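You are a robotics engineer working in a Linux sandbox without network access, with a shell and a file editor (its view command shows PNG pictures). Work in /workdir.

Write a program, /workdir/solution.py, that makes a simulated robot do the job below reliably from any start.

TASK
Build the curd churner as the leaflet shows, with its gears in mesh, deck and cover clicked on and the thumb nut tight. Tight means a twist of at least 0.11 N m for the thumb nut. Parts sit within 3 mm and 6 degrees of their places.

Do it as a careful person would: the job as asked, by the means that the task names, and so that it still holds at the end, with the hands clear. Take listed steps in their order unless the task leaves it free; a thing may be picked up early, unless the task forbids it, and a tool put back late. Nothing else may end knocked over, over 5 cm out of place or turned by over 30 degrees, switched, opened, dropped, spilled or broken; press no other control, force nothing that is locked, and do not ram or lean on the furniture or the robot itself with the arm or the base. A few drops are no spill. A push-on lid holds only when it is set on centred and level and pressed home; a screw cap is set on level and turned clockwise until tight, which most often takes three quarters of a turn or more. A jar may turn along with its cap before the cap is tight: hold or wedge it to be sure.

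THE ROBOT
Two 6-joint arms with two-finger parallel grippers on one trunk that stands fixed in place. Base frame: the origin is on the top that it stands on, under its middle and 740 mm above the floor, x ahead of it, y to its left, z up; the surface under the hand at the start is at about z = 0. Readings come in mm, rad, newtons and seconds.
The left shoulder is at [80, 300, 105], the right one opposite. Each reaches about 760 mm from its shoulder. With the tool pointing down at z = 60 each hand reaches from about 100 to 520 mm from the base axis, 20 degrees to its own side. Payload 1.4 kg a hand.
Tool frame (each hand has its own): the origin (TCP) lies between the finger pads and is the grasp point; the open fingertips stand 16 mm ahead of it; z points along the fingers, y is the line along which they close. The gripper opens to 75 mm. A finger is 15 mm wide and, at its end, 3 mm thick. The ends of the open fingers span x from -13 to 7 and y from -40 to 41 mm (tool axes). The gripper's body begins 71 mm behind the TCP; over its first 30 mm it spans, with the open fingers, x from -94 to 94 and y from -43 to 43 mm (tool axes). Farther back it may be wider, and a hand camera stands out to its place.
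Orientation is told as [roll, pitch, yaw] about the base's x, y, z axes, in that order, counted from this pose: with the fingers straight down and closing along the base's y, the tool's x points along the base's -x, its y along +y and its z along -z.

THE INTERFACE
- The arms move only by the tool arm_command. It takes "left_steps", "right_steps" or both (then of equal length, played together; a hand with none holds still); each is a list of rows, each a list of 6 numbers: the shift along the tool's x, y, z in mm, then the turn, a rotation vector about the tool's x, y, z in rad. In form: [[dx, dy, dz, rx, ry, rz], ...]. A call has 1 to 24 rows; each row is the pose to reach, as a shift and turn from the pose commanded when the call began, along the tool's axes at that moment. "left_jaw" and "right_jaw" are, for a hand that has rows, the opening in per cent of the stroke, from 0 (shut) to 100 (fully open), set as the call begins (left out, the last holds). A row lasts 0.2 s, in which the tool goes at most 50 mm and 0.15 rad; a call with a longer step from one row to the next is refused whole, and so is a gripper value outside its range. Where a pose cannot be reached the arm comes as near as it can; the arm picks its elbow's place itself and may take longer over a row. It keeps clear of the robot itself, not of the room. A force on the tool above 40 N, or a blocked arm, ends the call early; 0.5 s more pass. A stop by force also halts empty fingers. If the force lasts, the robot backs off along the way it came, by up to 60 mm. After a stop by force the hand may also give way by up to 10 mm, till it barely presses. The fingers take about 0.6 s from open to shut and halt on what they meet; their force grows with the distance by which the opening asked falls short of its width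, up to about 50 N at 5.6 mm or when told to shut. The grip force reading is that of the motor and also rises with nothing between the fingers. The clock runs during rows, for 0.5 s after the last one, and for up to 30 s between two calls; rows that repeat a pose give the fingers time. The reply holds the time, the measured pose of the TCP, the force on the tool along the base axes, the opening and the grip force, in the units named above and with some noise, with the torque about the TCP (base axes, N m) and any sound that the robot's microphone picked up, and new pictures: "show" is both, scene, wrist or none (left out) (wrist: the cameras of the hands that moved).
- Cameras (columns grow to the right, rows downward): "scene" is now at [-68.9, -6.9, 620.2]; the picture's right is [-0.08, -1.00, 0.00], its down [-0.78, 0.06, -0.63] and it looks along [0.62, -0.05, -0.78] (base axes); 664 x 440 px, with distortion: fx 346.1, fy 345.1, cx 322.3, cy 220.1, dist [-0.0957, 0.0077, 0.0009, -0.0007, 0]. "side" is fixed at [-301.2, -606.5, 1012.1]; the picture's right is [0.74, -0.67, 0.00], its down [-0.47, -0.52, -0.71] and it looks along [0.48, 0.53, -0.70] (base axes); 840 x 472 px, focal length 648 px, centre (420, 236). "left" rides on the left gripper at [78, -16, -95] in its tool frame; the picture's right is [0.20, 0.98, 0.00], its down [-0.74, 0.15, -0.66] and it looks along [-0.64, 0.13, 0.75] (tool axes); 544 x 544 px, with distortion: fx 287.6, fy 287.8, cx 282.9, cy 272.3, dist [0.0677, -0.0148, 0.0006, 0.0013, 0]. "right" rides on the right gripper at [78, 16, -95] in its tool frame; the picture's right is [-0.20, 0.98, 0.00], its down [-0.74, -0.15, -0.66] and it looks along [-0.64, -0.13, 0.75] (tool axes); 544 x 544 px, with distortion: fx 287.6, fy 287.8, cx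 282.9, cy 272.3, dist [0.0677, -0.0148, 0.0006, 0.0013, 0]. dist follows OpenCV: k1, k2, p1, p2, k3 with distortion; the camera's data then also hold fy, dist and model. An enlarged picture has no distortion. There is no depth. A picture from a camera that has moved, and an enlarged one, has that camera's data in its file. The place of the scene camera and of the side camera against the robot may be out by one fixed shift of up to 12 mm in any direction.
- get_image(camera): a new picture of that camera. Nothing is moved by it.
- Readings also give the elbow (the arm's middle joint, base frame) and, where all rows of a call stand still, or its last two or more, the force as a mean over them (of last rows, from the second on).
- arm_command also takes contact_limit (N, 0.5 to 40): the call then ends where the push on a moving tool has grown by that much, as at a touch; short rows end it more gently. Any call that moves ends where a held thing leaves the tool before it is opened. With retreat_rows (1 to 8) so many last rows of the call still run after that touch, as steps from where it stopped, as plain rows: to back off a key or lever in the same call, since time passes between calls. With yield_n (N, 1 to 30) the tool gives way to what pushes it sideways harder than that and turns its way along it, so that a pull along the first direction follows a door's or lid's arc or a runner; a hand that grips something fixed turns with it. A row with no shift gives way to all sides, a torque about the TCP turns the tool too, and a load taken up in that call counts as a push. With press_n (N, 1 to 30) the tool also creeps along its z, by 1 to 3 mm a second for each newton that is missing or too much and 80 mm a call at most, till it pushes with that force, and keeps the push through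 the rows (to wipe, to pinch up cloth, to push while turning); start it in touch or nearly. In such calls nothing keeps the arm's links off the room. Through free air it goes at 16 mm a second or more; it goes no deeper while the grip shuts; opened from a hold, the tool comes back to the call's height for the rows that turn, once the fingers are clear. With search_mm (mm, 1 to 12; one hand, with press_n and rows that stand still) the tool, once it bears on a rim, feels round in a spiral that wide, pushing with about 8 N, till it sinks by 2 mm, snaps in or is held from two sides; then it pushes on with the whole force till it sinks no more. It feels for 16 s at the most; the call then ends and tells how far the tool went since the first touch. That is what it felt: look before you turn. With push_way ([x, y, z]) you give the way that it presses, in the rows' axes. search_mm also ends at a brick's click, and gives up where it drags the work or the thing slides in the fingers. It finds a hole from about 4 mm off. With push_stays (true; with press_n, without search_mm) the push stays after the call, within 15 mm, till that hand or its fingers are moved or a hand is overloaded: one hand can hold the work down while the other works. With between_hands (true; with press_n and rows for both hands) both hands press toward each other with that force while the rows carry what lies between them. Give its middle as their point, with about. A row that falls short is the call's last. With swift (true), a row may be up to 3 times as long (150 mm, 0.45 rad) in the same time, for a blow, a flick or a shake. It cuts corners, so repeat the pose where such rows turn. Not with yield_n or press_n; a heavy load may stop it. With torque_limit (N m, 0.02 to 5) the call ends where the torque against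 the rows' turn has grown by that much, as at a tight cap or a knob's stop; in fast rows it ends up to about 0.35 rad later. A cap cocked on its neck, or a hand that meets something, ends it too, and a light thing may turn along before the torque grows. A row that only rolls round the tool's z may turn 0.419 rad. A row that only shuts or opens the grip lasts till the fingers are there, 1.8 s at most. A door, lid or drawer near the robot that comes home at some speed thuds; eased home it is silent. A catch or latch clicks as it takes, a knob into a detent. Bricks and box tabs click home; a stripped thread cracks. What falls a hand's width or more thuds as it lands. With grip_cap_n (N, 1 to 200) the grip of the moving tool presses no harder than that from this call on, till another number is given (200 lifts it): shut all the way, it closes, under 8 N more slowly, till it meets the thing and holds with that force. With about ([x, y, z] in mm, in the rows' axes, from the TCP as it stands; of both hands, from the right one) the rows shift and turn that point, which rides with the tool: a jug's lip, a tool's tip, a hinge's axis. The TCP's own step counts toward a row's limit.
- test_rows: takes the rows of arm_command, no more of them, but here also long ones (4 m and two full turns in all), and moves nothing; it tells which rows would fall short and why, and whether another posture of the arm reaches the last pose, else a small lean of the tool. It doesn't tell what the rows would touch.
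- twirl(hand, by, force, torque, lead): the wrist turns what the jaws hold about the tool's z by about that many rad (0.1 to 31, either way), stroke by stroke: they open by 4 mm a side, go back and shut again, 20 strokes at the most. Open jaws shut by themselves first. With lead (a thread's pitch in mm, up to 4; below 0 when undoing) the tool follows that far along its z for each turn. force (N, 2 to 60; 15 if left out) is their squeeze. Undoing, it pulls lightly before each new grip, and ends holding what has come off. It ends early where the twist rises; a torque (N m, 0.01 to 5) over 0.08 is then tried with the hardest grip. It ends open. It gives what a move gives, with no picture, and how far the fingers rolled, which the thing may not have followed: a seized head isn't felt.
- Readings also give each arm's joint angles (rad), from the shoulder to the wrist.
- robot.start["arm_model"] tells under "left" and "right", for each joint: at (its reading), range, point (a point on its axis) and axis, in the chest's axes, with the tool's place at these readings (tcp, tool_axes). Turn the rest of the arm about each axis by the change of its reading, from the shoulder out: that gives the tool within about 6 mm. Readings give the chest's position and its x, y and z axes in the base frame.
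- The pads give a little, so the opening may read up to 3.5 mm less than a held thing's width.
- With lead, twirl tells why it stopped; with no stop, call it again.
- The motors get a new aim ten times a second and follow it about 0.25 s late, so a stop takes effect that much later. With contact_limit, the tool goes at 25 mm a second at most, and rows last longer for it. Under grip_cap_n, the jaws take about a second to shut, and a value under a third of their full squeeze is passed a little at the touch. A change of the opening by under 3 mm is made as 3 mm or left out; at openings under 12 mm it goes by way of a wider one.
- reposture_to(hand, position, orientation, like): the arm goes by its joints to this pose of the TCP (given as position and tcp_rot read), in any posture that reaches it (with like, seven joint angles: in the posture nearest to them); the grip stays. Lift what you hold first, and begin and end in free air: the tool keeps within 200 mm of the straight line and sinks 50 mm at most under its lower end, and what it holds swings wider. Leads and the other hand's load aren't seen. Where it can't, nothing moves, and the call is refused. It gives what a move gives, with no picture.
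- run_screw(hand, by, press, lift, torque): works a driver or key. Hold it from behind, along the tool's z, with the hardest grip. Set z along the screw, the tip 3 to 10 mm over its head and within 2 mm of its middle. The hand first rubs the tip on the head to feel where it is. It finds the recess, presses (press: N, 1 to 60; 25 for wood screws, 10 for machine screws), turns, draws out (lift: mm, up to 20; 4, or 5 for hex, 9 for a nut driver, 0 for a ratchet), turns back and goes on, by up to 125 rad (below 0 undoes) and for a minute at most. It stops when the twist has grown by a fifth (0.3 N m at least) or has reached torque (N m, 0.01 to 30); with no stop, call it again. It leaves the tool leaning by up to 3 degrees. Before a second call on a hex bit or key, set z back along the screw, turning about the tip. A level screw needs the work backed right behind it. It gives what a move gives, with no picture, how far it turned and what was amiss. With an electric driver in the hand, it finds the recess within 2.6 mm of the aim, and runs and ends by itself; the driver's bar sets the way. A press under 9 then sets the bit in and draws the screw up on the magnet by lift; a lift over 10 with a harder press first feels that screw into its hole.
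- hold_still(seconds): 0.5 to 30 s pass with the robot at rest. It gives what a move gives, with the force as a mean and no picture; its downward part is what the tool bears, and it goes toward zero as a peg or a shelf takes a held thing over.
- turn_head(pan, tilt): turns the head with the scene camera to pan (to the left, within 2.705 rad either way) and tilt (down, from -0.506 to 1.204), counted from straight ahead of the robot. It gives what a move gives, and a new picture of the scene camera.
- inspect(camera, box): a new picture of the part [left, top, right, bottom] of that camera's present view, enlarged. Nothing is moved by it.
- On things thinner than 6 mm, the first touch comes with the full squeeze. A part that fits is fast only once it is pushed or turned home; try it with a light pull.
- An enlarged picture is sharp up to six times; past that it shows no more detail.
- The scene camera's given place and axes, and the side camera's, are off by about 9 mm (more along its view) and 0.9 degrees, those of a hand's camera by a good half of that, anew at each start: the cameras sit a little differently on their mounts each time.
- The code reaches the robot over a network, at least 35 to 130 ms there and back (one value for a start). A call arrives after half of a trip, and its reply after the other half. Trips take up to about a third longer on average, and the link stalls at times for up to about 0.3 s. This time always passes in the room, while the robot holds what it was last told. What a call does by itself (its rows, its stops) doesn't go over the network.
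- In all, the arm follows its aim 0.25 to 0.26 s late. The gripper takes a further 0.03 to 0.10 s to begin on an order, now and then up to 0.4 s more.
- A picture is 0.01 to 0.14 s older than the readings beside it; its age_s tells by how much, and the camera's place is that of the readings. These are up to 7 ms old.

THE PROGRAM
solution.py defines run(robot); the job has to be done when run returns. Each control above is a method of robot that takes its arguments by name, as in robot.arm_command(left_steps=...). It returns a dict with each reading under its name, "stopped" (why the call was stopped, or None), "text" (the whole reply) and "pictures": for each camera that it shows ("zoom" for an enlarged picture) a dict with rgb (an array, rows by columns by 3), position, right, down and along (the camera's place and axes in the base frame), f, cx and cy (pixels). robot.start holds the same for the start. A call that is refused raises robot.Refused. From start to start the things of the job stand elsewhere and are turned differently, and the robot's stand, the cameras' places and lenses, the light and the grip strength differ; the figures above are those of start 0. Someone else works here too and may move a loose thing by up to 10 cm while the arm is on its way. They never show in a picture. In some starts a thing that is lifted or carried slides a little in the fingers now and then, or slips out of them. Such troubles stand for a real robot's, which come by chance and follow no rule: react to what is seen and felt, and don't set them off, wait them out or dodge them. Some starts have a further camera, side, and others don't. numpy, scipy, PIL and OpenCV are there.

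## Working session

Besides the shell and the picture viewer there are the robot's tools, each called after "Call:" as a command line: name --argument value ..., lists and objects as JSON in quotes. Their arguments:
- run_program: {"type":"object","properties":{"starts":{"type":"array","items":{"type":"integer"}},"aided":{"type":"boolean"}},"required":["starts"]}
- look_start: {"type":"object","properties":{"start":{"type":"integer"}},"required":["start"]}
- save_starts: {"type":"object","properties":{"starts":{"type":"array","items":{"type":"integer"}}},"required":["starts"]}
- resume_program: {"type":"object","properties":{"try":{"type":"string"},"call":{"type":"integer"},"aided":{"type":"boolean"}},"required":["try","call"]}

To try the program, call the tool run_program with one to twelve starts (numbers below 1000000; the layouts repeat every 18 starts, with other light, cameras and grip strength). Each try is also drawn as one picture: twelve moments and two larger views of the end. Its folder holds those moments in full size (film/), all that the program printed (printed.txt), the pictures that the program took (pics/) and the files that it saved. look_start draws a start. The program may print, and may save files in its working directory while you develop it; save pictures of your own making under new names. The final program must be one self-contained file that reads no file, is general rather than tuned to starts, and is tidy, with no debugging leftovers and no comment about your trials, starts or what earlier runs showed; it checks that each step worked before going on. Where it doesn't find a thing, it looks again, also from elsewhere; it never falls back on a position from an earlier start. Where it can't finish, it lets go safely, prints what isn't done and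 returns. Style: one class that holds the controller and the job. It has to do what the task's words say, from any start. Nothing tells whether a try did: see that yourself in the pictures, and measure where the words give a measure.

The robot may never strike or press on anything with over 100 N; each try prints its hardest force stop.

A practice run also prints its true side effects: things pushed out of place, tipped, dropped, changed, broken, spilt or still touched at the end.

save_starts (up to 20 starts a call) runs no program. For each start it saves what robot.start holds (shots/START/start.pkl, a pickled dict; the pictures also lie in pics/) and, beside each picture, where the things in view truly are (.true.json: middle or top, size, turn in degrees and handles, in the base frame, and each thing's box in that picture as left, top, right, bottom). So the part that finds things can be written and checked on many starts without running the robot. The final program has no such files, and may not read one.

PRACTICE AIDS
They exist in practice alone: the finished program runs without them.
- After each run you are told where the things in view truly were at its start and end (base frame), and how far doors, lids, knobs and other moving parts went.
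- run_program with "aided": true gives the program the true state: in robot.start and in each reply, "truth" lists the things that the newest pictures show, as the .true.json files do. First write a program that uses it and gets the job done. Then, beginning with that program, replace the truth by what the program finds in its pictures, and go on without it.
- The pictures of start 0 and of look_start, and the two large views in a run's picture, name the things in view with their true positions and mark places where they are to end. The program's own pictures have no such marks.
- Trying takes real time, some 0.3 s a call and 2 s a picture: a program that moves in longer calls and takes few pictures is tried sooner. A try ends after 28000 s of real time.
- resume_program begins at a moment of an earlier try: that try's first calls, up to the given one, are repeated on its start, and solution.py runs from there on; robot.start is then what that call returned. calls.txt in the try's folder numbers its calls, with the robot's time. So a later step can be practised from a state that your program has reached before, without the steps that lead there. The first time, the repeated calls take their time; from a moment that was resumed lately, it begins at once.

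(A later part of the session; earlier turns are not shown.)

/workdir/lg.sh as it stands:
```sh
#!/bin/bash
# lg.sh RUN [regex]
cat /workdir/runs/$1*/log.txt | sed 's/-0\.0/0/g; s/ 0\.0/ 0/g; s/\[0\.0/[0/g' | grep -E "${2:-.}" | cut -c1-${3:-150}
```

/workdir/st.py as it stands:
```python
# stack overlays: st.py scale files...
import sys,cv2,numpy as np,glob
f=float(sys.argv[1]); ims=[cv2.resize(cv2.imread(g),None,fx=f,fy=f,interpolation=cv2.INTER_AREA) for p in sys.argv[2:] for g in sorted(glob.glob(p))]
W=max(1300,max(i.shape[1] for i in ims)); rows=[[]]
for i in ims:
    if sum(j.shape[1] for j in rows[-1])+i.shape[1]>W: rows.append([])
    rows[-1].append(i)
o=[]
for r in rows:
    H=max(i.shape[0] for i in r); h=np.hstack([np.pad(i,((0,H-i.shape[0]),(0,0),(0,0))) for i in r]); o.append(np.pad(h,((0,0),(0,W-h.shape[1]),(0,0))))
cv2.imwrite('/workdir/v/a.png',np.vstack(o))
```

Call:
run_program --starts '[91,92,93,96,97,99,100,101,102,105,106,107]'

```text
start 91: the program ran to its end; ended at 920 s after 566 calls; force stops 0; side effects: none; picture: runs/046_start91/film.png
truly, at the start (base frame, mm): churner beater middle [286.0, 263.0, 51.0], turned 52.0 degrees; small gear middle [212.0, -103.0, 13.0], turned 63.0 degrees; churner beater middle [227.0, 7.0, 51.0], turned 138.0 degrees; small gear middle [210.0, -318.0, 9.0], turned -63.0 degrees; big gear middle [201.0, -232.0, 27.0], turned -39.0 degrees; churner crank middle [186.0, 205.0, 15.0], turned -58.0 degrees; gear deck middle [466.0, -39.0, 43.0], turned 93.0 degrees; gear cover middle [467.0, -204.0, 18.0], turned 6.0 degrees; thumb nut middle [480.0, -292.0, 17.0], turned 130.0 degrees; churner jar middle [345.0, -10.0, 44.0], turned -90.0 degrees; blue stock tumbler middle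 [585.0, 525.0, 45.0], turned 90.0 degrees; churner work board middle [375.0, -10.0, 12.0], turned -90.0 degrees; yellow stock tumbler middle [685.0, 455.0, 45.0], turned 90.0 degrees; purple stock tumbler middle [680.0, -475.0, 45.0], turned 90.0 degrees; churner leaflet middle [645.0, -37.0, 133.0], turned -88.0 degrees; green stock tumbler middle [670.0, 540.0, 45.0], turned 90.0 degrees
truly, at the end (base frame, mm): churner beater middle [328.0, 9.0, 58.0], turned -18.0 degrees; small gear middle [364.0, 8.0, 92.0], turned -70.0 degrees; churner beater middle [364.0, 8.0, 58.0], turned 105.0 degrees; small gear middle [328.0, 9.0, 92.0], turned -16.0 degrees; big gear middle [344.0, -26.0, 106.0], turned 29.0 degrees; churner crank middle [343.0, -51.0, 131.0], turned -92.0 degrees; gear deck middle [345.0, -12.0, 107.0], turned -91.0 degrees; gear cover middle [345.0, -12.0, 108.0], turned -92.0 degrees; thumb nut middle [345.0, -26.0, 137.0], turned 158.0 degrees
The churner is built and its thumb nut is tight.
calls 566 real 2330

start 92: the program ran to its end; ended at 1085 s after 650 calls; force stops 0; side effects: none; picture: runs/046_start92/film.png
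truly, at the start (base frame, mm): churner beater middle [148.0, 363.0, 12.0], turned 119.0 degrees; small gear middle [236.0, -207.0, 18.0], turned 30.0 degrees; churner beater middle [232.0, 435.0, 51.0], turned 140.0 degrees; small gear middle [299.0, -261.0, 18.0], turned -144.0 degrees; big gear middle [208.0, -58.0, 28.0], turned 45.0 degrees; churner crank middle [233.0, 142.0, 24.0], turned 45.0 degrees; gear deck middle [458.0, 258.0, 43.0], turned -111.0 degrees; gear cover middle [475.0, -2.0, 18.0], turned -104.0 degrees; thumb nut middle [362.0, -170.0, 17.0], turned 178.0 degrees; churner jar middle [345.0, 90.0, 44.0], turned -90.0 degrees; churner work board middle [375.0, 90.0, 12.0], turned -90.0 degrees; purple stock tumbler middle [680.0, -375.0, 45.0], turned 90.0 degrees; churner leaflet middle [648.0, 90.0, 133.0], turned -90.0 degrees; red stock tumbler middle [675.0, -460.0, 45.0], turned 90.0 degrees; blue stock tumbler middle [585.0, 625.0, 45.0], turned 90.0 degrees; yellow stock tumbler middle [685.0, 555.0, 45.0], turned 90.0 degrees
truly, at the end (base frame, mm): churner beater middle [328.0, 105.0, 58.0], turned 160.0 degrees; small gear middle [364.0, 104.0, 92.0], turned 105.0 degrees; churner beater middle [364.0, 104.0, 58.0], turned 14.0 degrees; small gear middle [328.0, 105.0, 92.0], turned -111.0 degrees; big gear middle [345.0, 70.0, 106.0], turned 145.0 degrees; churner crank middle [344.0, 45.0, 131.0], turned -93.0 degrees; gear deck middle [345.0, 84.0, 107.0], turned -91.0 degrees; gear cover middle [345.0, 84.0, 108.0], turned -92.0 degrees; thumb nut middle [345.0, 70.0, 137.0], turned -157.0 degrees
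The churner is built and its thumb nut is tight.
calls 650 real 2687

start 93: the program ran to its end; ended at 1182 s after 719 calls; force stops 0; side effects: none; picture: runs/046_start93/film.png
truly, at the start (base frame, mm): churner beater middle [150.0, 149.0, 12.0], turned 54.0 degrees; small gear middle [229.0, -276.0, 18.0], turned -115.0 degrees; churner beater middle [149.0, 239.0, 16.0], turned -93.0 degrees; small gear middle [261.0, -53.0, 18.0], turned -94.0 degrees; big gear middle [231.0, -201.0, 32.0], turned -161.0 degrees; churner crank middle [301.0, 244.0, 24.0], turned 177.0 degrees; gear deck middle [472.0, 98.0, 43.0], turned 12.0 degrees; gear cover middle [431.0, -210.0, 18.0], turned -80.0 degrees; thumb nut middle [357.0, -319.0, 17.0], turned 26.0 degrees; churner jar middle [345.0, -10.0, 44.0], turned -90.0 degrees; blue stock tumbler middle [585.0, 525.0, 45.0], turned 90.0 degrees; churner work board middle [375.0, -10.0, 12.0], turned -90.0 degrees; yellow stock tumbler middle [685.0, 455.0, 45.0], turned 90.0 degrees; purple stock tumbler middle [680.0, -475.0, 45.0], turned 90.0 degrees; green stock tumbler middle [670.0, 540.0, 45.0], turned 90.0 degrees; churner leaflet middle [648.0, -10.0, 133.0], turned -90.0 degrees
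truly, at the end (base frame, mm): churner beater middle [364.0, 7.0, 58.0], turned 56.0 degrees; small gear middle [364.0, 7.0, 92.0], turned -29.0 degrees; churner beater middle [328.0, 7.0, 58.0], turned -38.0 degrees; small gear middle [328.0, 7.0, 92.0], turned -125.0 degrees; big gear middle [345.0, -27.0, 106.0], turned -152.0 degrees; churner crank middle [345.0, -52.0, 131.0], turned -90.0 degrees; gear deck middle [345.0, -13.0, 107.0], turned -91.0 degrees; gear cover middle [345.0, -13.0, 108.0], turned -91.0 degrees; thumb nut middle [345.0, -27.0, 137.0], turned 80.0 degrees
Trying again: the beater is not where it was.
Trying again: the crank cannot be put in place as it is held.
The churner is built and its thumb nut is tight.
calls 719 real 2882

start 96: the program ran to its end; ended at 1102 s after 636 calls; force stops 0; side effects: none; picture: runs/046_start96/film.png
truly, at the start (base frame, mm): churner beater middle [235.0, -100.0, 51.0], turned -60.0 degrees; small gear middle [310.0, -366.0, 18.0], turned 56.0 degrees; churner beater middle [248.0, 269.0, 51.0], turned -117.0 degrees; small gear middle [217.0, -235.0, 14.0], turned 61.0 degrees; big gear middle [229.0, -340.0, 32.0], turned 86.0 degrees; churner crank middle [293.0, 362.0, 24.0], turned -34.0 degrees; gear deck middle [467.0, 153.0, 43.0], turned 77.0 degrees; gear cover middle [464.0, -223.0, 18.0], turned 9.0 degrees; thumb nut middle [476.0, -358.0, 17.0], turned -52.0 degrees; churner jar middle [345.0, -10.0, 44.0], turned -90.0 degrees; blue stock tumbler middle [585.0, 525.0, 45.0], turned 90.0 degrees; churner work board middle [375.0, -10.0, 12.0], turned -90.0 degrees; yellow stock tumbler middle [685.0, 455.0, 45.0], turned 90.0 degrees; purple stock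 tumbler middle [680.0, -475.0, 45.0], turned 90.0 degrees; green stock tumbler middle [670.0, 540.0, 45.0], turned 90.0 degrees; churner leaflet middle [648.0, -10.0, 133.0], turned -90.0 degrees
truly, at the end (base frame, mm): churner beater middle [327.0, 6.0, 58.0], turned -17.0 degrees; small gear middle [362.0, 7.0, 92.0], turned 167.0 degrees; churner beater middle [362.0, 7.0, 58.0], turned 168.0 degrees; small gear middle [326.0, 6.0, 92.0], turned -19.0 degrees; big gear middle [345.0, -28.0, 106.0], turned 149.0 degrees; churner crank middle [345.0, -53.0, 131.0], turned -89.0 degrees; gear deck middle [345.0, -14.0, 107.0], turned -89.0 degrees; gear cover middle [345.0, -14.0, 108.0], turned -88.0 degrees; thumb nut middle [345.0, -28.0, 137.0], turned -24.0 degrees
Trying again: the small gear is not where it was.
Trying again: the crank cannot be put in place as it is held.
Trying again: the thumb nut is not where it was.
The churner is built and its thumb nut is tight.
calls 636 real 2771

start 97: the program ran to its end; ended at 996 s after 584 calls; force stops 0; side effects: none; picture: runs/046_start97/film.png
truly, at the start (base frame, mm): churner beater middle [154.0, 70.0, 12.0], turned -93.0 degrees; small gear middle [195.0, -157.0, 9.0], turned 101.0 degrees; churner beater middle [303.0, 313.0, 51.0], turned -120.0 degrees; small gear middle [242.0, -328.0, 18.0], turned 106.0 degrees; big gear middle [185.0, -73.0, 23.0], turned -42.0 degrees; churner crank middle [192.0, 222.0, 15.0], turned 54.0 degrees; gear deck middle [425.0, 160.0, 43.0], turned -90.0 degrees; gear cover middle [408.0, -174.0, 18.0], turned 29.0 degrees; thumb nut middle [459.0, -304.0, 17.0], turned -56.0 degrees; churner jar middle [345.0, -10.0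, 44.0], turned -90.0 degrees; blue stock tumbler middle [585.0, 525.0, 45.0], turned 90.0 degrees; churner work board middle [375.0, -10.0, 12.0], turned -90.0 degrees; yellow stock tumbler middle [685.0, 455.0, 45.0], turned 90.0 degrees; purple stock tumbler middle [680.0, -475.0, 45.0], turned 90.0 degrees; green stock tumbler middle [670.0, 540.0, 45.0], turned 90.0 degrees; churner leaflet middle [646.0, 4.0, 133.0], turned -92.0 degrees
truly, at the end (base frame, mm): churner beater middle [329.0, 8.0, 58.0], turned -80.0 degrees; small gear middle [364.0, 8.0, 92.0], turned 69.0 degrees; churner beater middle [364.0, 8.0, 58.0], turned 165.0 degrees; small gear middle [329.0, 8.0, 92.0], turned -176.0 degrees; big gear middle [346.0, -26.0, 106.0], turned -30.0 degrees; churner crank middle [346.0, -51.0, 131.0], turned -89.0 degrees; gear deck middle [347.0, -12.0, 107.0], turned -90.0 degrees; gear cover middle [347.0, -12.0, 108.0], turned -89.0 degrees; thumb nut middle [347.0, -26.0, 137.0], turned 4.0 degrees
The churner is built and its thumb nut is tight.
calls 584 real 2612

start 99: the program ran to its end; ended at 1008 s after 604 calls; force stops 0; side effects: none; picture: runs/046_start99/film.png
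truly, at the start (base frame, mm): churner beater middle [256.0, 30.0, 51.0], turned -143.0 degrees; small gear middle [250.0, 223.0, 18.0], turned 24.0 degrees; churner beater middle [257.0, 421.0, 51.0], turned 118.0 degrees; small gear middle [205.0, -135.0, 9.0], turned -95.0 degrees; big gear middle [229.0, -243.0, 32.0], turned -56.0 degrees; churner crank middle [189.0, 155.0, 15.0], turned 20.0 degrees; gear deck middle [413.0, 277.0, 43.0], turned -54.0 degrees; gear cover middle [454.0, -126.0, 18.0], turned -140.0 degrees; thumb nut middle [413.0, -305.0, 13.0], turned 25.0 degrees; churner jar middle [345.0, 90.0, 44.0], turned -90.0 degrees; churner work board middle [375.0, 90.0, 12.0], turned -90.0 degrees; purple stock tumbler middle [680.0, -375.0, 45.0], turned 90.0 degrees; churner leaflet middle [652.0, 115.0, 133.0], turned -90.0 degrees; red stock tumbler middle [675.0, -460.0, 45.0], turned 90.0 degrees; blue stock tumbler middle [585.0, 625.0, 45.0], turned 90.0 degrees; yellow stock tumbler middle [685.0, 555.0, 45.0], turned 90.0 degrees
truly, at the end (base frame, mm): churner beater middle [364.0, 105.0, 58.0], turned -154.0 degrees; small gear middle [364.0, 105.0, 92.0], turned 24.0 degrees; churner beater middle [329.0, 106.0, 58.0], turned 21.0 degrees; small gear middle [328.0, 107.0, 92.0], turned -73.0 degrees; big gear middle [346.0, 72.0, 106.0], turned 30.0 degrees; churner crank middle [345.0, 46.0, 131.0], turned -92.0 degrees; gear deck middle [346.0, 86.0, 107.0], turned -91.0 degrees; gear cover middle [346.0, 86.0, 108.0], turned -91.0 degrees; thumb nut middle [345.0, 72.0, 137.0], turned -136.0 degrees
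The churner is built and its thumb nut is tight.
calls 604 real 2662

start 100: the program ran to its end; ended at 1008 s after 614 calls; force stops 0; side effects: none; picture: runs/046_start100/film.png
truly, at the start (base frame, mm): churner beater middle [147.0, 222.0, 12.0], turned 117.0 degrees; small gear middle [301.0, 194.0, 18.0], turned -40.0 degrees; churner beater middle [208.0, 373.0, 42.0], turned 9.0 degrees; small gear middle [236.0, 88.0, 18.0], turned -115.0 degrees; big gear middle [210.0, -171.0, 29.0], turned -150.0 degrees; churner crank middle [310.0, 377.0, 24.0], turned 32.0 degrees; gear deck middle [433.0, 282.0, 43.0], turned 39.0 degrees; gear cover middle [355.0, -63.0, 18.0], turned -70.0 degrees; thumb nut middle [362.0, -255.0, 17.0], turned 160.0 degrees; churner jar middle [345.0, 90.0, 44.0], turned -90.0 degrees; churner work board middle [375.0, 90.0, 12.0], turned -90.0 degrees; purple stock tumbler middle [680.0, -375.0, 45.0], turned 90.0 degrees; churner leaflet middle [645.0, 114.0, 133.0], turned -91.0 degrees; red stock tumbler middle [675.0, -460.0, 45.0], turned 90.0 degrees; blue stock tumbler middle [585.0, 625.0, 45.0], turned 90.0 degrees; yellow stock tumbler middle [685.0, 555.0, 45.0], turned 90.0 degrees
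truly, at the end (base frame, mm): churner beater middle [327.0, 104.0, 58.0], turned 154.0 degrees; small gear middle [327.0, 104.0, 92.0], turned -30.0 degrees; churner beater middle [362.0, 105.0, 58.0], turned -145.0 degrees; small gear middle [362.0, 105.0, 92.0], turned -145.0 degrees; big gear middle [345.0, 70.0, 106.0], turned -28.0 degrees; churner crank middle [345.0, 45.0, 131.0], turned -90.0 degrees; gear deck middle [345.0, 84.0, 107.0], turned -90.0 degrees; gear cover middle [345.0, 84.0, 108.0], turned -90.0 degrees; thumb nut middle [345.0, 70.0, 137.0], turned -151.0 degrees
The churner is built and its thumb nut is tight.
calls 614 real 2652

start 101: the program ran to its end; ended at 966 s after 582 calls; force stops 0; side effects: none; picture: runs/046_start101/film.png
truly, at the start (base frame, mm): churner beater middle [192.0, 105.0, 42.0], turned 139.0 degrees; small gear middle [209.0, -210.0, 9.0], turned 79.0 degrees; churner beater middle [304.0, 229.0, 51.0], turned -2.0 degrees; small gear middle [234.0, -88.0, 18.0], turned -132.0 degrees; big gear middle [216.0, 12.0, 30.0], turned -31.0 degrees; churner crank middle [194.0, 344.0, 15.0], turned 42.0 degrees; gear deck middle [442.0, 275.0, 43.0], turned -91.0 degrees; gear cover middle [353.0, -85.0, 18.0], turned -28.0 degrees; thumb nut middle [406.0, -234.0, 17.0], turned 20.0 degrees; churner jar middle [345.0, 90.0, 44.0], turned -90.0 degrees; churner work board middle [375.0, 90.0, 12.0], turned -90.0 degrees; purple stock tumbler middle [680.0, -375.0, 45.0], turned 90.0 degrees; churner leaflet middle [652.0, 80.0, 133.0], turned -90.0 degrees; red stock tumbler middle [675.0, -460.0, 45.0], turned 90.0 degrees; blue stock tumbler middle [585.0, 625.0, 45.0],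 turned 90.0 degrees; yellow stock tumbler middle [685.0, 555.0, 45.0], turned 90.0 degrees
truly, at the end (base frame, mm): churner beater middle [361.0, 103.0, 58.0], turned 101.0 degrees; small gear middle [325.0, 105.0, 92.0], turned 99.0 degrees; churner beater middle [325.0, 106.0, 58.0], turned -82.0 degrees; small gear middle [361.0, 102.0, 92.0], turned -78.0 degrees; big gear middle [341.0, 70.0, 106.0], turned 84.0 degrees; churner crank middle [339.0, 45.0, 131.0], turned -94.0 degrees; gear deck middle [342.0, 84.0, 107.0], turned -95.0 degrees; gear cover middle [342.0, 84.0, 108.0], turned -96.0 degrees; thumb nut middle [340.0, 70.0, 137.0], turned 45.0 degrees
The churner is built and its thumb nut is tight.
calls 582 real 2533

start 102: the program ran to its end; ended at 1132 s after 652 calls; force stops 0; side effects: none; picture: runs/046_start102/film.png
truly, at the start (base frame, mm): churner beater middle [229.0, 139.0, 51.0], turned 148.0 degrees; small gear middle [242.0, -222.0, 18.0], turned 171.0 degrees; churner beater middle [263.0, -87.0, 51.0], turned -165.0 degrees; small gear middle [228.0, -154.0, 18.0], turned -167.0 degrees; big gear middle [306.0, -308.0, 32.0], turned -132.0 degrees; churner crank middle [299.0, 453.0, 11.0], turned -11.0 degrees; gear deck middle [480.0, 40.0, 43.0], turned -83.0 degrees; gear cover middle [446.0, -181.0, 18.0], turned 110.0 degrees; thumb nut middle [396.0, -316.0, 17.0], turned 103.0 degrees; churner jar middle [345.0, 40.0, 44.0], turned -90.0 degrees; churner work board middle [375.0, 40.0, 12.0], turned -90.0 degrees; purple stock tumbler middle [680.0, -425.0, 45.0], turned 90.0 degrees; blue stock tumbler middle [585.0, 575.0, 45.0], turned 90.0 degrees; churner leaflet middle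 [648.0, 40.0, 133.0], turned -90.0 degrees; red stock tumbler middle [675.0, -510.0, 45.0], turned 90.0 degrees; yellow stock tumbler middle [685.0, 505.0, 45.0], turned 90.0 degrees
truly, at the end (base frame, mm): churner beater middle [363.0, 55.0, 58.0], turned 98.0 degrees; small gear middle [327.0, 56.0, 92.0], turned -91.0 degrees; churner beater middle [327.0, 55.0, 58.0], turned -178.0 degrees; small gear middle [363.0, 55.0, 92.0], turned -176.0 degrees; big gear middle [345.0, 21.0, 106.0], turned -86.0 degrees; churner crank middle [346.0, -4.0, 131.0], turned -88.0 degrees; gear deck middle [345.0, 35.0, 107.0], turned -91.0 degrees; gear cover middle [345.0, 35.0, 108.0], turned -90.0 degrees; thumb nut middle [345.0, 21.0, 137.0], turned 161.0 degrees
Trying again: the small gear is not where it was.
Trying again: stopped in row 4 (right hand): the held thing left the tool; the commanded pose is now the measured one.
The churner is built and its thumb nut is tight.
calls 652 real 2711

start 105: the program ran to its end; ended at 1073 s after 623 calls; force stops 0; side effects: none; picture: runs/046_start105/film.png
truly, at the start (base frame, mm): churner beater middle [236.0, 192.0, 51.0], turned 50.0 degrees; small gear middle [302.0, -290.0, 18.0], turned 177.0 degrees; churner beater middle [164.0, 328.0, 16.0], turned 83.0 degrees; small gear middle [197.0, -78.0, 9.0], turned -130.0 degrees; big gear middle [261.0, -349.0, 32.0], turned 176.0 degrees; churner crank middle [321.0, 357.0, 24.0], turned -140.0 degrees; gear deck middle [372.0, 154.0, 43.0], turned -79.0 degrees; gear cover middle [481.0, -29.0, 18.0], turned -83.0 degrees; thumb nut middle [447.0, -356.0, 17.0], turned 0.0 degrees; churner jar middle [345.0, -10.0, 44.0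], turned -90.0 degrees; blue stock tumbler middle [585.0, 525.0, 45.0], turned 90.0 degrees; churner work board middle [375.0, -10.0, 12.0], turned -90.0 degrees; yellow stock tumbler middle [685.0, 455.0, 45.0], turned 90.0 degrees; purple stock tumbler middle [680.0, -475.0, 45.0], turned 90.0 degrees; green stock tumbler middle [670.0, 540.0, 45.0], turned 90.0 degrees; churner leaflet middle [648.0, -10.0, 133.0], turned -90.0 degrees
truly, at the end (base frame, mm): churner beater middle [365.0, 8.0, 58.0], turned 76.0 degrees; small gear middle [329.0, 9.0, 92.0], turned -166.0 degrees; churner beater middle [329.0, 9.0, 58.0], turned -168.0 degrees; small gear middle [365.0, 8.0, 92.0], turned -102.0 degrees; big gear middle [347.0, -25.0, 106.0], turned -92.0 degrees; churner crank middle [346.0, -50.0, 131.0], turned -91.0 degrees; gear deck middle [347.0, -11.0, 107.0], turned -91.0 degrees; gear cover middle [347.0, -11.0, 108.0], turned -91.0 degrees; thumb nut middle [347.0, -25.0, 137.0], turned 61.0 degrees
The churner is built and its thumb nut is tight.
calls 623 real 2689

start 106: the program ran to its end; ended at 987 s after 575 calls; force stops 0; side effects: none; picture: runs/046_start106/film.png
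truly, at the start (base frame, mm): churner beater middle [198.0, 139.0, 42.0], turned 101.0 degrees; small gear middle [199.0, 284.0, 9.0], turned 156.0 degrees; churner beater middle [259.0, 255.0, 51.0], turned -157.0 degrees; small gear middle [200.0, 56.0, 9.0], turned 32.0 degrees; big gear middle [217.0, -192.0, 30.0], turned -64.0 degrees; gear deck middle [389.0, 311.0, 43.0], turned 179.0 degrees; gear cover middle [391.0, -91.0, 18.0], turned -148.0 degrees; thumb nut middle [386.0, -243.0, 17.0], turned 41.0 degrees; churner jar middle [345.0, 90.0, 44.0], turned -90.0 degrees; churner work board middle [375.0, 90.0, 12.0], turned -90.0 degrees; purple stock tumbler middle [680.0, -375.0, 45.0], turned 90.0 degrees; churner leaflet middle [646.0, 86.0, 133.0], turned -90.0 degrees; red stock tumbler middle [675.0, -460.0, 45.0], turned 90.0 degrees; blue stock tumbler middle [585.0, 625.0, 45.0], turned 90.0 degrees; yellow stock tumbler middle [685.0, 555.0, 45.0], turned 90.0 degrees; green stock tumbler middle [670.0, 640.0, 45.0], turned 90.0 degrees
truly, at the end (base frame, mm): churner beater middle [361.0, 102.0, 58.0], turned 46.0 degrees; small gear middle [326.0, 102.0, 92.0], turned 42.0 degrees; churner beater middle [325.0, 102.0, 58.0], turned 131.0 degrees; small gear middle [361.0, 102.0, 92.0], turned 46.0 degrees; big gear middle [344.0, 68.0, 106.0], turned 34.0 degrees; churner crank middle [345.0, 43.0, 131.0], turned -88.0 degrees; gear deck middle [344.0, 82.0, 107.0], turned -89.0 degrees; gear cover middle [344.0, 82.0, 108.0], turned -89.0 degrees; thumb nut middle [344.0, 68.0, 137.0], turned 72.0 degrees
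The churner is built and its thumb nut is tight.
calls 575 real 2594

start 107: the program ran to its end; ended at 973 s after 602 calls; force stops 0; side effects: none; picture: runs/046_start107/film.png
truly, at the start (base frame, mm): churner beater middle [258.0, 289.0, 51.0], turned -93.0 degrees; small gear middle [161.0, -37.0, 9.0], turned 167.0 degrees; churner beater middle [154.0, 55.0, 42.0], turned 55.0 degrees; small gear middle [247.0, 126.0, 18.0], turned -4.0 degrees; big gear middle [212.0, -200.0, 32.0], turned -178.0 degrees; churner crank middle [154.0, 275.0, 15.0], turned -79.0 degrees; gear deck middle [355.0, 237.0, 43.0], turned 113.0 degrees; gear cover middle [364.0, -150.0, 18.0], turned 88.0 degrees; thumb nut middle [353.0, -302.0, 17.0], turned 92.0 degrees; purple stock tumbler middle [630.0, -425.0, 45.0], turned 90.0 degrees; churner work board middle [325.0, 40.0, 12.0], turned -90.0 degrees; churner jar middle [295.0, 40.0, 44.0], turned -90.0 degrees; blue stock tumbler middle [535.0, 575.0, 45.0], turned 90.0 degrees; churner leaflet middle [598.0, 40.0, 133.0], turned -90.0 degrees; red stock tumbler middle [625.0, -510.0, 45.0], turned 90.0 degrees; yellow stock tumbler middle [635.0, 505.0, 45.0], turned 90.0 degrees
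truly, at the end (base frame, mm): churner beater middle [279.0, 56.0, 58.0], turned -167.0 degrees; small gear middle [315.0, 57.0, 92.0], turned 135.0 degrees; churner beater middle [315.0, 57.0, 58.0], turned 47.0 degrees; small gear middle [279.0, 56.0, 92.0], turned 12.0 degrees; big gear middle [298.0, 23.0, 106.0], turned -146.0 degrees; churner crank middle [299.0, -3.0, 131.0], turned -88.0 degrees; gear deck middle [297.0, 36.0, 107.0], turned -89.0 degrees; gear cover middle [297.0, 36.0, 108.0], turned -89.0 degrees; thumb nut middle [297.0, 22.0, 137.0], turned 135.0 degrees
The churner is built and its thumb nut is tight.
calls 602 real 2636
```

```bash
cd /workdir; for k in 93 96 102; do echo == $k; ./lg.sh 046_start$k 'STEP|TROUBLE|SETDOWN|STOPPED|SHORT|ROUTE' 110; done; for k in 91 92 97 99 100 101 105 106 107; do echo == $k; ./lg.sh 046_start$k 'TROUBLE|SETDOWN|STOPPED|SHORT|ROUTE|crank -?[0-9]' 80 | tr '\n' '|'; echo; done
```

```text
== 93
#41 t124 STEP beater left False 15.19 8.20 60.00
#58 t154 SETDOWN [412.8 316.5 9.0] 00
#65 t171 STEP beater left True 3.25 8.20 20.00
#112 t228 STEP beater left False 51.61 32.00 90.00
#116 t238 TROUBLE the beater is not where it was
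#132 t264 STEP beater left False 74.60 24.50 114.00
#146 t295 SETDOWN [420.4 357.7 21.8] 91.27
#164 t320 STEP beater left False 5.24 8.20 54.00
#177 t353 SETDOWN [412.8 316.5 9.0] 00
#185 t371 STEP beater left True 2.64 8.20 15.00
#231 t426 STEP deck left True 4.42 7.90 20.00
#279 t481 STEP small gear right True 4.33 15 15.00
#318 t545 STEP small gear left True 4.59 15 32.00
#359 t611 STEP big gear right True 3.25 18 15.00
#411 t686 STEP cover right True 3.93 29 15.00
#475 t747 STEP crank left True 6.74 18.60 25.00
#491 t780 TROUBLE the crank cannot be put in place as it is held
#504 t798 SETDOWN [323.6 338.9 9.0] 00
#510 t819 STEP crank left True 6.22 18.60 25.00
#567 t889 STEP thumb nut right True 2.98 26 15.00
#668 t1117 STOPPED stopped in row 11 (right hand): the torque grew by the amount asked; the commanded pose is
== 96
#41 t128 STEP beater left True 3.32 8.20 15.00
#81 t184 STEP beater right True 2.97 8.20 15.00
#127 t254 STEP deck left True 4.48 7.90 20.00
#180 t340 STEP small gear right True 3.86 15 15.00
#186 t359 TROUBLE the small gear is not where it was
#199 t375 STEP small gear right True 3.90 15 15.00
#238 t442 STEP small gear right True 4.58 15 20.00
#275 t492 STEP big gear right True 3.22 18 15.00
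#320 t549 STEP cover right True 4.66 29 15.00
#380 t618 STEP crank left True 6.65 24.00 20.00
#398 t655 TROUBLE the crank cannot be put in place as it is held
#410 t668 SETDOWN [304.3 310.9 20.7] 15.00
#427 t701 STEP crank left True 6.48 24.00 20.00
#471 t768 STEP thumb nut right False 7.44 26 60.00
#478 t792 TROUBLE the thumb nut is not where it was
#491 t808 STEP thumb nut right True 3.41 26 15.00
#587 t1035 STOPPED stopped in row 9 (right hand): the torque grew by the amount asked; the commanded pose is 
== 102
#41 t127 STEP beater left True 2.65 8.20 15.00
#81 t182 STEP beater left True 2.90 8.20 10.00
#125 t245 STEP deck left True 4.42 7.90 20.00
#175 t316 STEP small gear left True 4.46 15 10.00
#215 t380 STEP small gear right True 4.32 15 15.00
#221 t400 TROUBLE the small gear is not where it was
#234 t418 STEP small gear right True 4.37 15 15.00
#275 t489 STEP big gear right True 3.85 18 20.00
#326 t552 STEP cover right True 5.25 29 20.00
#340 t577 STOPPED stopped in row 4 (right hand): the held thing left the tool; the commanded pose is now the
#341 t578 TROUBLE stopped in row 4 (right hand): the held thing left the tool; the commanded pose is now the m
#357 t606 STEP cover right True 5.26 29 20.00
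#422 t691 STEP crank left False 8.05 18.60 66.00
#440 t732 SETDOWN [339.4 384.3 12.1] 15.00
#459 t760 STEP crank left True 5.44 18.60 20.00
#504 t828 STEP thumb nut right True 3.77 26 20.00
#605 t1069 STOPPED stopped in row 6 (right hand): the torque grew by the amount asked; the commanded pose is 
== 91
#19 t24 found crank 0.89 [204.1 204.4 14.5] 01|#142 t267 SETDOWN [344.6 -313.4 9.0] 00|#402 t617 o080 look crank 79/607 83/250 [1.0 0.3 -0.6 0 -0.2 0.1 0 0 0 -0.2]|#406 t621 o081 look crank 77/577 83/201 [0.4 0 -0.3 0 0 0 0 0 0 -0.1]|#413 t629 o082 grip crank 74/556 [-1.0 0.1 0 0.2 -0.5 1.0]|#419 t647 o083 grip crank 70/560 [0 0 -0.1 -0.1 0 0]|#425 t652 o085 grip crank 71/563 [0.1 0 -0.1 -0.2 0.2 0]|#442 t668 o088 seat crank 57/524 42/242 60/260 [0 0.1 0.2 0.2 3.3 1.2 52.8 49.5 |#541 t881 STOPPED stopped in row 10 (right hand): the torque grew by the amount |#559 t890 o103 seat crank 47/487 54/144 51/195 [0.3 -0.2 -0.1 0 2.3 -3.2 48.7 33|#559 t890 crank -2.03|
== 92
#19 t24 found crank 0.79 [236.9 131.1 23.8] 1.72|#93 t195 SETDOWN [351.9 376.7 21.7] 91.17|#112 t228 found crank 0.78 [237.3 131.0 23.5] 00|#123 t255 SETDOWN [319.1 398.8 9.0] 00|#437 t710 o084 look crank 76/522 70/93 [4.6 -1.1 -7.7 -0.3 0.4 0.9 4.1 1.4 0.2 1|#440 t712 o085 look crank 79/550 45/114 [2.9 0.4 -4.3 0.3 -0.1 0.4 0.4 -0.2 0.1 |#444 t716 o086 look crank 80/552 [-0.7 0.4 -3.0 0.2 0.4 0.1 -3.6 1.3 0.1 -0.3]|#449 t721 o087 grip crank 81/528 [-0.8 -0.3 -1.2 -0.3 0.2 0]|#456 t745 o088 grip crank 78/537 [0 0 0 0 -0.1 0]|#462 t749 o090 grip crank 79/538 [0.1 0 -0.3 0 0 0.1]|#478 t764 o093 seat crank 70/444 36/270 64/299 [-0.6 0.5 0.2 0.4 4.5 -3.7 58.3 5|#600 t1014 STOPPED stopped in row 4 (right hand): the torque grew by the amount |#622 t1028 o110 seat crank 52/429 59/161 51/231 [0.3 0.2 -0.2 0.2 2.9 -4.5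 51.4 |#622 t1028 crank -8.28|#630 t1042 o112 seat crank 59/371 54/270 49/223 [0.1 0.6 -1.1 0.3 2.2 -0.3 53.5 |#643 t1058 o114 seat crank 47/359 54/218 45/205 [0.4 0.8 -1.8 0.4 1.5 -2.4 47.3 |#643 t1058 crank -2.46|
== 97
#19 t24 found crank 0.86 [170.5 226.6 14.5] 01|#101 t226 SETDOWN [340.1 -323.8 9.0] 00|#390 t644 o078 look crank 79/532 76/224 [-0.4 -1.3 -0.6 -0.4 0.4 -0.1 0.1 0.1 0 |#394 t647 o079 look crank 79/621 79/216 [0.2 0.5 -0.1 -0.1 0 0 0 0 0 0.1]|#400 t654 o080 grip crank 78/607 [-0.5 -0.2 0.1 -0.1 -0.1 -0.5]|#407 t677 o081 grip crank 75/611 [0 0 0.1 -0.2 -0.1 0.1]|#413 t682 o083 grip crank 78/610 [0 0 -0.1 0 0 0]|#431 t699 o086 seat crank 68/514 45/260 63/327 [-0.3 0.3 0 0.2 4.5 -2.6 59.7 58.|#541 t940 STOPPED stopped in row 13 (right hand): the torque grew by the amount |#559 t948 o103 seat crank 47/410 52/126 38/83 [0.1 0.1 0.1 0.3 1.2 -1.3 46.2 45.|#559 t948 crank -3.84|#566 t957 o105 seat crank 47/415 60/122 47/240 [0.3 0.2 -0.1 0.1 2.3 1.8 48.3 49|#578 t969 o107 seat crank 51/430 64/118 54/252 [0.1 -0.3 -0.2 0.1 2.4 -0.4 51.9 |#578 t969 crank -0.44|
== 99
#19 t24 found crank 0.91 [197.2 153.1 14.5] 00|#364 t569 o077 look crank 76/639 85/241 [-0.2 -0.2 -0.5 -0.2 0.2 -0.1 0.1 0.1 0 |#368 t573 o078 look crank 77/647 84/205 [0 0 -0.5 -0.1 0.1 0 0 0 0 0.1]|#372 t577 o079 grip crank 72/639 [0.7 0.7 0.4 -0.4 -0.7 -0.3]|#379 t600 o080 grip crank 72/634 [0.2 -0.3 -0.3 0 0.2 -0.3]|#385 t604 o082 grip crank 73/639 [0.2 -0.2 -0.3 0 0.3 -0.2]|#394 t616 o084 grip crank 73/643 [0.2 -0.2 -0.5 -0.2 0.4 -0.2]|#414 t638 o087 seat crank 63/563 49/250 57/252 [-0.1 0.7 -0.8 0.4 3.7 -4.5 57.0 |#432 t675 SETDOWN [323.9 -212.3 12.4] 15.00|#574 t961 STOPPED stopped in row 6 (right hand): the torque grew by the amount a|#597 t976 o108 seat crank 54/498 66/120 65/188 [0 0.6 -0.2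 -0.2 2.8 3.8 57.2 57.|#597 t976 crank -0.61|
== 100
#19 t24 found crank 0.83 [317.3 374.5 24.2] 1.26|#97 t202 SETDOWN [379.4 343.3 21.6] 91.16|#116 t236 found crank 0.84 [317.9 375.0 23.5] 01|#128 t267 SETDOWN [423.0 407.4 9.0] 00|#427 t676 o084 look crank 78/651 78/179 [-0.1 0.2 -0.4 -0.2 0.1 -0.1 0.2 -0.1 0 |#431 t679 o085 look crank 77/653 82/156 [-0.2 0.5 -0.1 -0.1 0.1 0 0 0 0 -0.1]|#436 t684 o086 grip crank 74/633 [-1.1 0.7 0.2 -0.3 -0.5 0.1]|#441 t696 o087 grip crank 73/637 [0 0 0 -0.1 -0.1 0]|#447 t701 o089 grip crank 75/642 [0 0 -0.1 -0.1 -0.1 0]|#464 t716 o092 seat crank 65/515 49/268 55/253 [-0.1 0.6 -1.1 0.7 3.7 -2.1 52.5 |#586 t964 STOPPED stopped in row 3 (right hand): the torque grew by the amount a|#607 t976 o109 seat crank 57/396 76/119 52/211 [0.3 0 -0.2 0.1 2.8 1.9 57.5 57.3|#607 t976 crank -0.20|
== 101
#19 t24 found crank 0.89 [198.6 350.2 14.5] 00|#372 t595 o077 look crank 74/587 79/250 [-0.2 0.3 0.4 0 -0.1 -0.1 0 0.2 0 0.1]|#376 t599 o078 look crank 76/628 79/253 [-0.2 0.2 0 0 0 -0.1 0 0 0 0]|#380 t604 o079 grip crank 72/611 [-0.3 0 0 -0.4 -0.6 0.6]|#385 t616 o080 grip crank 73/612 [0 0.1 0 -0.2 0 0]|#391 t622 o082 grip crank 73/612 [0 0 0 0 -0.1 0.1]|#407 t636 o085 seat crank 64/536 39/249 49/302 [0 0.6 -1.1 -0.1 3.5 -2.1 51.0 35|#532 t894 STOPPED stopped in row 15 (right hand): the torque grew by the amount |#550 t902 o102 seat crank 58/407 47/153 71/34 [0 0.2 -0.3 0.3 2.7 -1.8 55.0 26.9|#550 t902 crank -3.94|#560 t921 o104 seat crank 61/352 58/243 42/234 [0.2 0.7 -1.4 0.3 1.8 0.1 53.2 53|#575 t937 o106 seat crank 58/332 56/213 45/236 [0.2 1.1 -1.5 0.4 1.8 0 52.6 52.7|#575 t937 crank 02|
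== 105
#19 t24 found crank 0.90 [310.9 364.7 23.5] 00|#96 t212 SETDOWN [348.0 311.9 25.2] 90.35|#116 t245 found crank 0.89 [311.0 364.7 23.5] 00|#131 t285 SETDOWN [425.2 318.0 9.0] 00|#436 t714 o084 look crank 75/573 56/78 [4.9 3.8 -7.4 0.6 0.1 -0.1 5.3 4.5 0.2 -0|#440 t718 o085 look crank 73/570 77/42 [2.3 2.0 -2.4 0.4 -0.1 0 0.5 -0.2 0.1 -0.|#444 t723 o086 grip crank 64/560 [-0.7 -0.8 0.1 -0.3 -0.9 0.1]|#451 t745 o087 grip crank 65/562 [0.1 -0.1 -0.1 -0.1 0.2 -0.2]|#457 t750 o089 grip crank 68/564 [0.2 -0.2 -0.3 0.1 0.5 -0.3]|#478 t771 o092 seat crank 53/456 40/242 71/88 [0.3 1.5 -1.7 0.1 3.2 -1.9 40.3 49|#575 t1007 STOPPED stopped in row 16 (right hand): the torque grew by the amount|#598 t1023 o107 seat crank 65/392 42/144 61/21 [-0.3 0.4 -0.3 0.2 2.5 -2.5 56.8 |#598 t1023 crank -4.34|#605 t1032 o109 seat crank 51/416 62/134 69/183 [0 0.4 -0.1 0 2.4 0.2 56.2 56.0 |#617 t1046 o111 seat crank 50/433 52/122 51/191 [-0.1 -0.1 -0.2 0.1 2.3 -0.7 49.|#617 t1046 crank -0.75|
== 106
#19 t25 found crank 0.80 [204.5 423.3 21.3] 16.95|#370 t604 o077 look crank 81/402 87/112 [0.4 0.2 -0.2 0.1 -0.2 0 -0.5 -0.6 0.5 -|#374 t607 o078 look crank 79/485 84/93 [0.1 0 0.1 0.1 -0.1 0.2 0 0 0.1 -0.1]|#380 t614 o079 grip crank 77/475 [1.0 0.3 -0.6 0 1.5 -0.8]|#384 t625 o080 grip crank 77/479 [0.1 0 -0.2 -0.1 -0.3 0]|#390 t631 o082 grip crank 77/477 [0.3 -0.1 -0.3 0.5 0.9 0.3]|#407 t648 o085 seat crank 71/446 26/282 43/267 [0.3 0.1 -0.1 -0.1 2.2 3.0 50.3 4|#523 t908 STOPPED stopped in row 13 (right hand): the torque grew by the amount |#545 t922 o102 seat crank 52/375 42/121 0/0 [-0.4 0.4 0.1 0.2 1.1 0.7 49.0 48.1 |#545 t922 crank 3.79|#553 t940 o104 seat crank 64/329 57/274 59/170 [-0.1 1.1 -1.6 0 1.7 1.8 58.9 58.|#568 t957 o106 seat crank 58/331 56/239 48/184 [-0.3 0.7 -1.9 0.1 1.5 0.6 53.7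 5|#568 t957 crank 0.55|
== 107
#19 t23 found crank 0.83 [157.4 270.9 14.7] 0.72|#319 t511 SETDOWN [307.4 -164.6 9.0] 00|#400 t626 o080 look crank 80/547 83/234 [0.6 0.8 0.4 0.1 -0.3 -0.1 0.1 0.3 0 -0.|#404 t629 o081 look crank 73/513 83/117 [-0.2 0.2 0 0 0.1 0 0 0 0 0]|#409 t634 o082 grip crank 67/361 [-2.2 0.1 -1.5 0.3 -1.5 -1.2]|#415 t654 o083 grip crank 67/346 [0.3 2.1 1.0 -1.7 1.0 -1.6]|#421 t659 o085 grip crank 67/366 [1.5 -1.1 -0.5 1.0 1.0 0.9]|#438 t674 o088 seat crank 34/434 35/237 49/287 [0.3 0.2 0.8 0.1 2.0 0.7 38.1 37.|#536 t891 STOPPED stopped in row 20 (right hand): the torque grew by the amount |#558 t902 o103 seat crank 68/383 65/123 73/192 [-0.4 0.2 -0.2 0 2.9 7.2 66.7 66.|#558 t902 crank 7.90|#565 t912 o105 seat crank 50/438 68/116 57/193 [0 0.2 -0.1 0 2.4 -0.5 53.2 37.1 |#576 t926 o107 seat crank 53/441 61/120 59/210 [-0.2 0 -0.2 -0.1 2.7 2.6 54.8 51|#576 t926 crank 2.62|#583 t930 o109 seat crank 49/446 63/117 51/209 [0 -0.1 -0.2 0 2.4 -0.2 50.7 27.9|#595 t943 o111 seat crank 51/437 65/122 59/205 [-0.2 0.1 -0.1 -0.1 2.5 1.0 54.6 |#595 t943 crank 0.97|
```

```bash
cd /workdir && cat runs/046_start*/log.txt | grep alias | sed 's/.*\[//; s/\]//' | awk '{m=$2>$3?$2:$3; printf "%.1f ", $1-m}'; echo; for k in 91 92 93 96 97 99 100 101 102 105 106 107; do echo -n "$k: "; grep -E "STEP|SNAP" runs/046_start$k/log.txt | awk '/STEP/{if(n)printf "%s:%d ",n,c; n=$4; c=0} /SNAP/{c++} END{print n":"c}'; done
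```

```text
3.7 3.6 2.9 3.2 4.4 4.4 3.1 3.0 2.4 3.7 3.4 3.7 4.2 4.6 3.4 3.7 3.8 4.1 3.5 4.1 2.5 4.0 1.5 2.2 3.4 3.5 4.5 4.2 2.8 3.4 3.5 4.0 3.9 5.3 1.9 3.1 3.2 5.6 5.4 5.3 3.6 3.8 3.7 3.5 3.2 4.8 4.5 4.4 
91: beater:2 beater:2 deck:1 deck:3 small:2 small:2 big:4 cover:4 crank:2 thumb:2
92: beater:2 beater:1 beater:1 beater:2 deck:3 small:2 small:2 big:4 cover:4 crank:0 crank:2 thumb:2
93: beater:1 beater:2 beater:1 beater:1 beater:1 beater:2 deck:3 small:2 small:2 big:4 cover:4 crank:2 crank:3 thumb:2
96: beater:2 beater:2 deck:3 small:1 small:2 small:2 big:4 cover:4 crank:2 crank:2 thumb:1 thumb:2
97: beater:2 beater:1 beater:2 deck:3 small:2 small:2 big:4 cover:3 crank:2 thumb:2
99: beater:2 beater:2 deck:3 small:2 small:2 big:4 cover:4 crank:3 thumb:1 thumb:2
100: beater:2 beater:1 beater:1 beater:2 deck:3 small:2 small:2 big:4 cover:4 crank:2 thumb:2
101: beater:2 beater:2 deck:3 small:2 small:2 big:4 cover:4 crank:2 thumb:2
102: beater:2 beater:2 deck:3 small:2 small:1 small:2 big:4 cover:1 cover:4 crank:1 crank:2 thumb:2
105: beater:2 beater:1 beater:1 beater:2 deck:3 small:2 small:2 big:4 cover:4 crank:2 thumb:2
106: beater:2 beater:2 deck:3 small:2 small:2 big:4 cover:4 crank:2 thumb:2
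107: beater:2 beater:2 deck:3 small:2 small:2 big:4 cover:1 cover:4 crank:2 thumb:2
```

```bash
cd /workdir && cat replay.py | head -30; ./lg.sh 046_start93 . 140 | sed -n '/#475 t747 STEP/,/SETDOWN/p'; ./lg.sh 046_start96 . 140 | sed -n '/#380 t618 STEP/,/SETDOWN/p'
```

```text
# load a state snapshot into the kinematic sim
import sys; sys.path.insert(0,'/workdir')
from sim import *
def load(run,call):
    d=glob.glob('/workdir/runs/%s*/state%04d.pkl'%(run,call))[0]; k=int(re.search(r'start(\d+)',d).group(1))%18
    b=Bot(k); u=pickle.Unpickler(open(d,'rb')); u.persistent_load=lambda n:b if n=='robot' else KINDS[n]
    s=Sim.__new__(Sim); vars(s).update(u.load()); s.log=[]; s.tried=[]
    for a in s.arms: b.arm[a.hand]=a; b.cmd[a.hand]=a.ordered; b.q[a.hand]=a.joints.copy(); b.op[a.hand]=a.opening
    return s
import itertools
def audit(s,tr,things,n0=0,op=40):
    for (n,h),g in itertools.groupby(tr,key=lambda e:e[:2]):
        a=s.arms[h=='right']; Q=[e[2] for e in g]; T=np.array([true_tool(a,q) for q in Q]); c=clearance(T,hand_balls(a,op),things); L=[]
        for q in Q:
            t,p,_=chain(a,q); st=[*p[1:4],carry(t,a.wrist)]
            L.append([gaps(carry(base_shift(a),np.linspace(u,v,12)),things).min() for u,v in zip(st,st[1:])])
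        print(n+n0,h,len(Q),T[0,:3,3],T[-1,:3,3],'hand %.0f'%c.min(),'links',np.min(L,0),np.degrees(Q[-1]))
#475 t747 STEP crank left True 6.74 18.60 25.00
#482 t772 o089 look crank 75/562 84/229 [0.1 0.2 -0.2 0.1 0 0 0.5 -0.2 0 0]
#486 t775 o090 look crank 75/555 74/142 [0.4 0.1 0.1 0 -0.1 0 0 0.1 0 0]
#489 t779 gripped 17.20 18.60
#491 t780 o091 grip crank 66/567 [0.9 -1.0 1.8 0.6 -4.3 -0.9]
#491 t780 TROUBLE the crank cannot be put in place as it is held
#504 t798 found jar 0.67 [343.2 -3.7 74.1] 03
#504 t798 found thumb nut 0.70 [354.9 -313.3 16.3] 00
#504 t798 o092 survey jar 38/580,23/129,27/129,64/482,57/138,50/147,46/314,56/284,0/0,70/54,81/11,84/15 0
#504 t798 SNAP
#504 t798 SETDOWN [323.6 338.9 9.0] 00
#380 t618 STEP crank left True 6.65 24.00 20.00
#387 t643 o079 look crank 81/565 80/261 [0.2 -0.2 -0.3 -0.1 0 -0.1 -0.3 -0.3 0.2 1.1]
#391 t647 o080 look crank 43/474 54/165 [0.7 1.4 -2.4 0.4 1.2 0.9 5.8 5.2 0.1 -0.3]
#396 t654 gripped 22.40 24.00
#398 t655 o081 grip crank 72/374 [2.0 -7.2 -7.0 -0.9 2.7 -9.9]
#398 t655 TROUBLE the crank cannot be put in place as it is held
#410 t668 found jar 0.66 [344.3 -16.0 74.1] 02
#410 t668 found thumb nut 0.61 [472.6 -358.3 22.7] 99.85
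#410 t668 o082 survey jar 37/572,22/136,26/138,63/480,43/142,57/143,48/301,55/282,0/0,61/43,80/16,78/15 0
#410 t668 SNAP
#410 t668 SETDOWN [304.3 310.9 20.7] 15.00
```

```bash
cd /workdir && python st.py 0.8 runs/046_start96/o079* runs/046_start96/o080* runs/046_start96/o081* && cp v/a.png v/b.png; python st.py 1 runs/046_start96/o082*; ./lg.sh 046_start96 'found thumb|look thumb' 140
```

```text
#19 t24 found thumb nut 0.59 [480.8 -362.8 16.3] 00
#199 t375 found thumb nut 0.59 [472.6 -358.4 22.7] 99.82
#410 t668 found thumb nut 0.61 [472.6 -358.3 22.7] 99.85
#427 t701 found thumb nut 0.61 [473.4 -357.4 22.7] 100.47
#478 t792 o093 look thumb nut 38/442 50/30 [-0.1 -0.4 0.4 -0.1 0 0 -7.9 8.6 -1.8 174.6]
#491 t808 found thumb nut 0.58 [480.2 -362.8 16.3] 00
#495 t822 o095 look thumb nut 86/494 76/57 [0.6 -0.2 -0.7 0 0 -0.1 0.8 -0.1 0 1.7]
#499 t826 o096 look thumb nut 89/504 75/46 [0.3 -0.3 0.1 -0.1 0 0 -0.1 0.1 0 -0.5]
```

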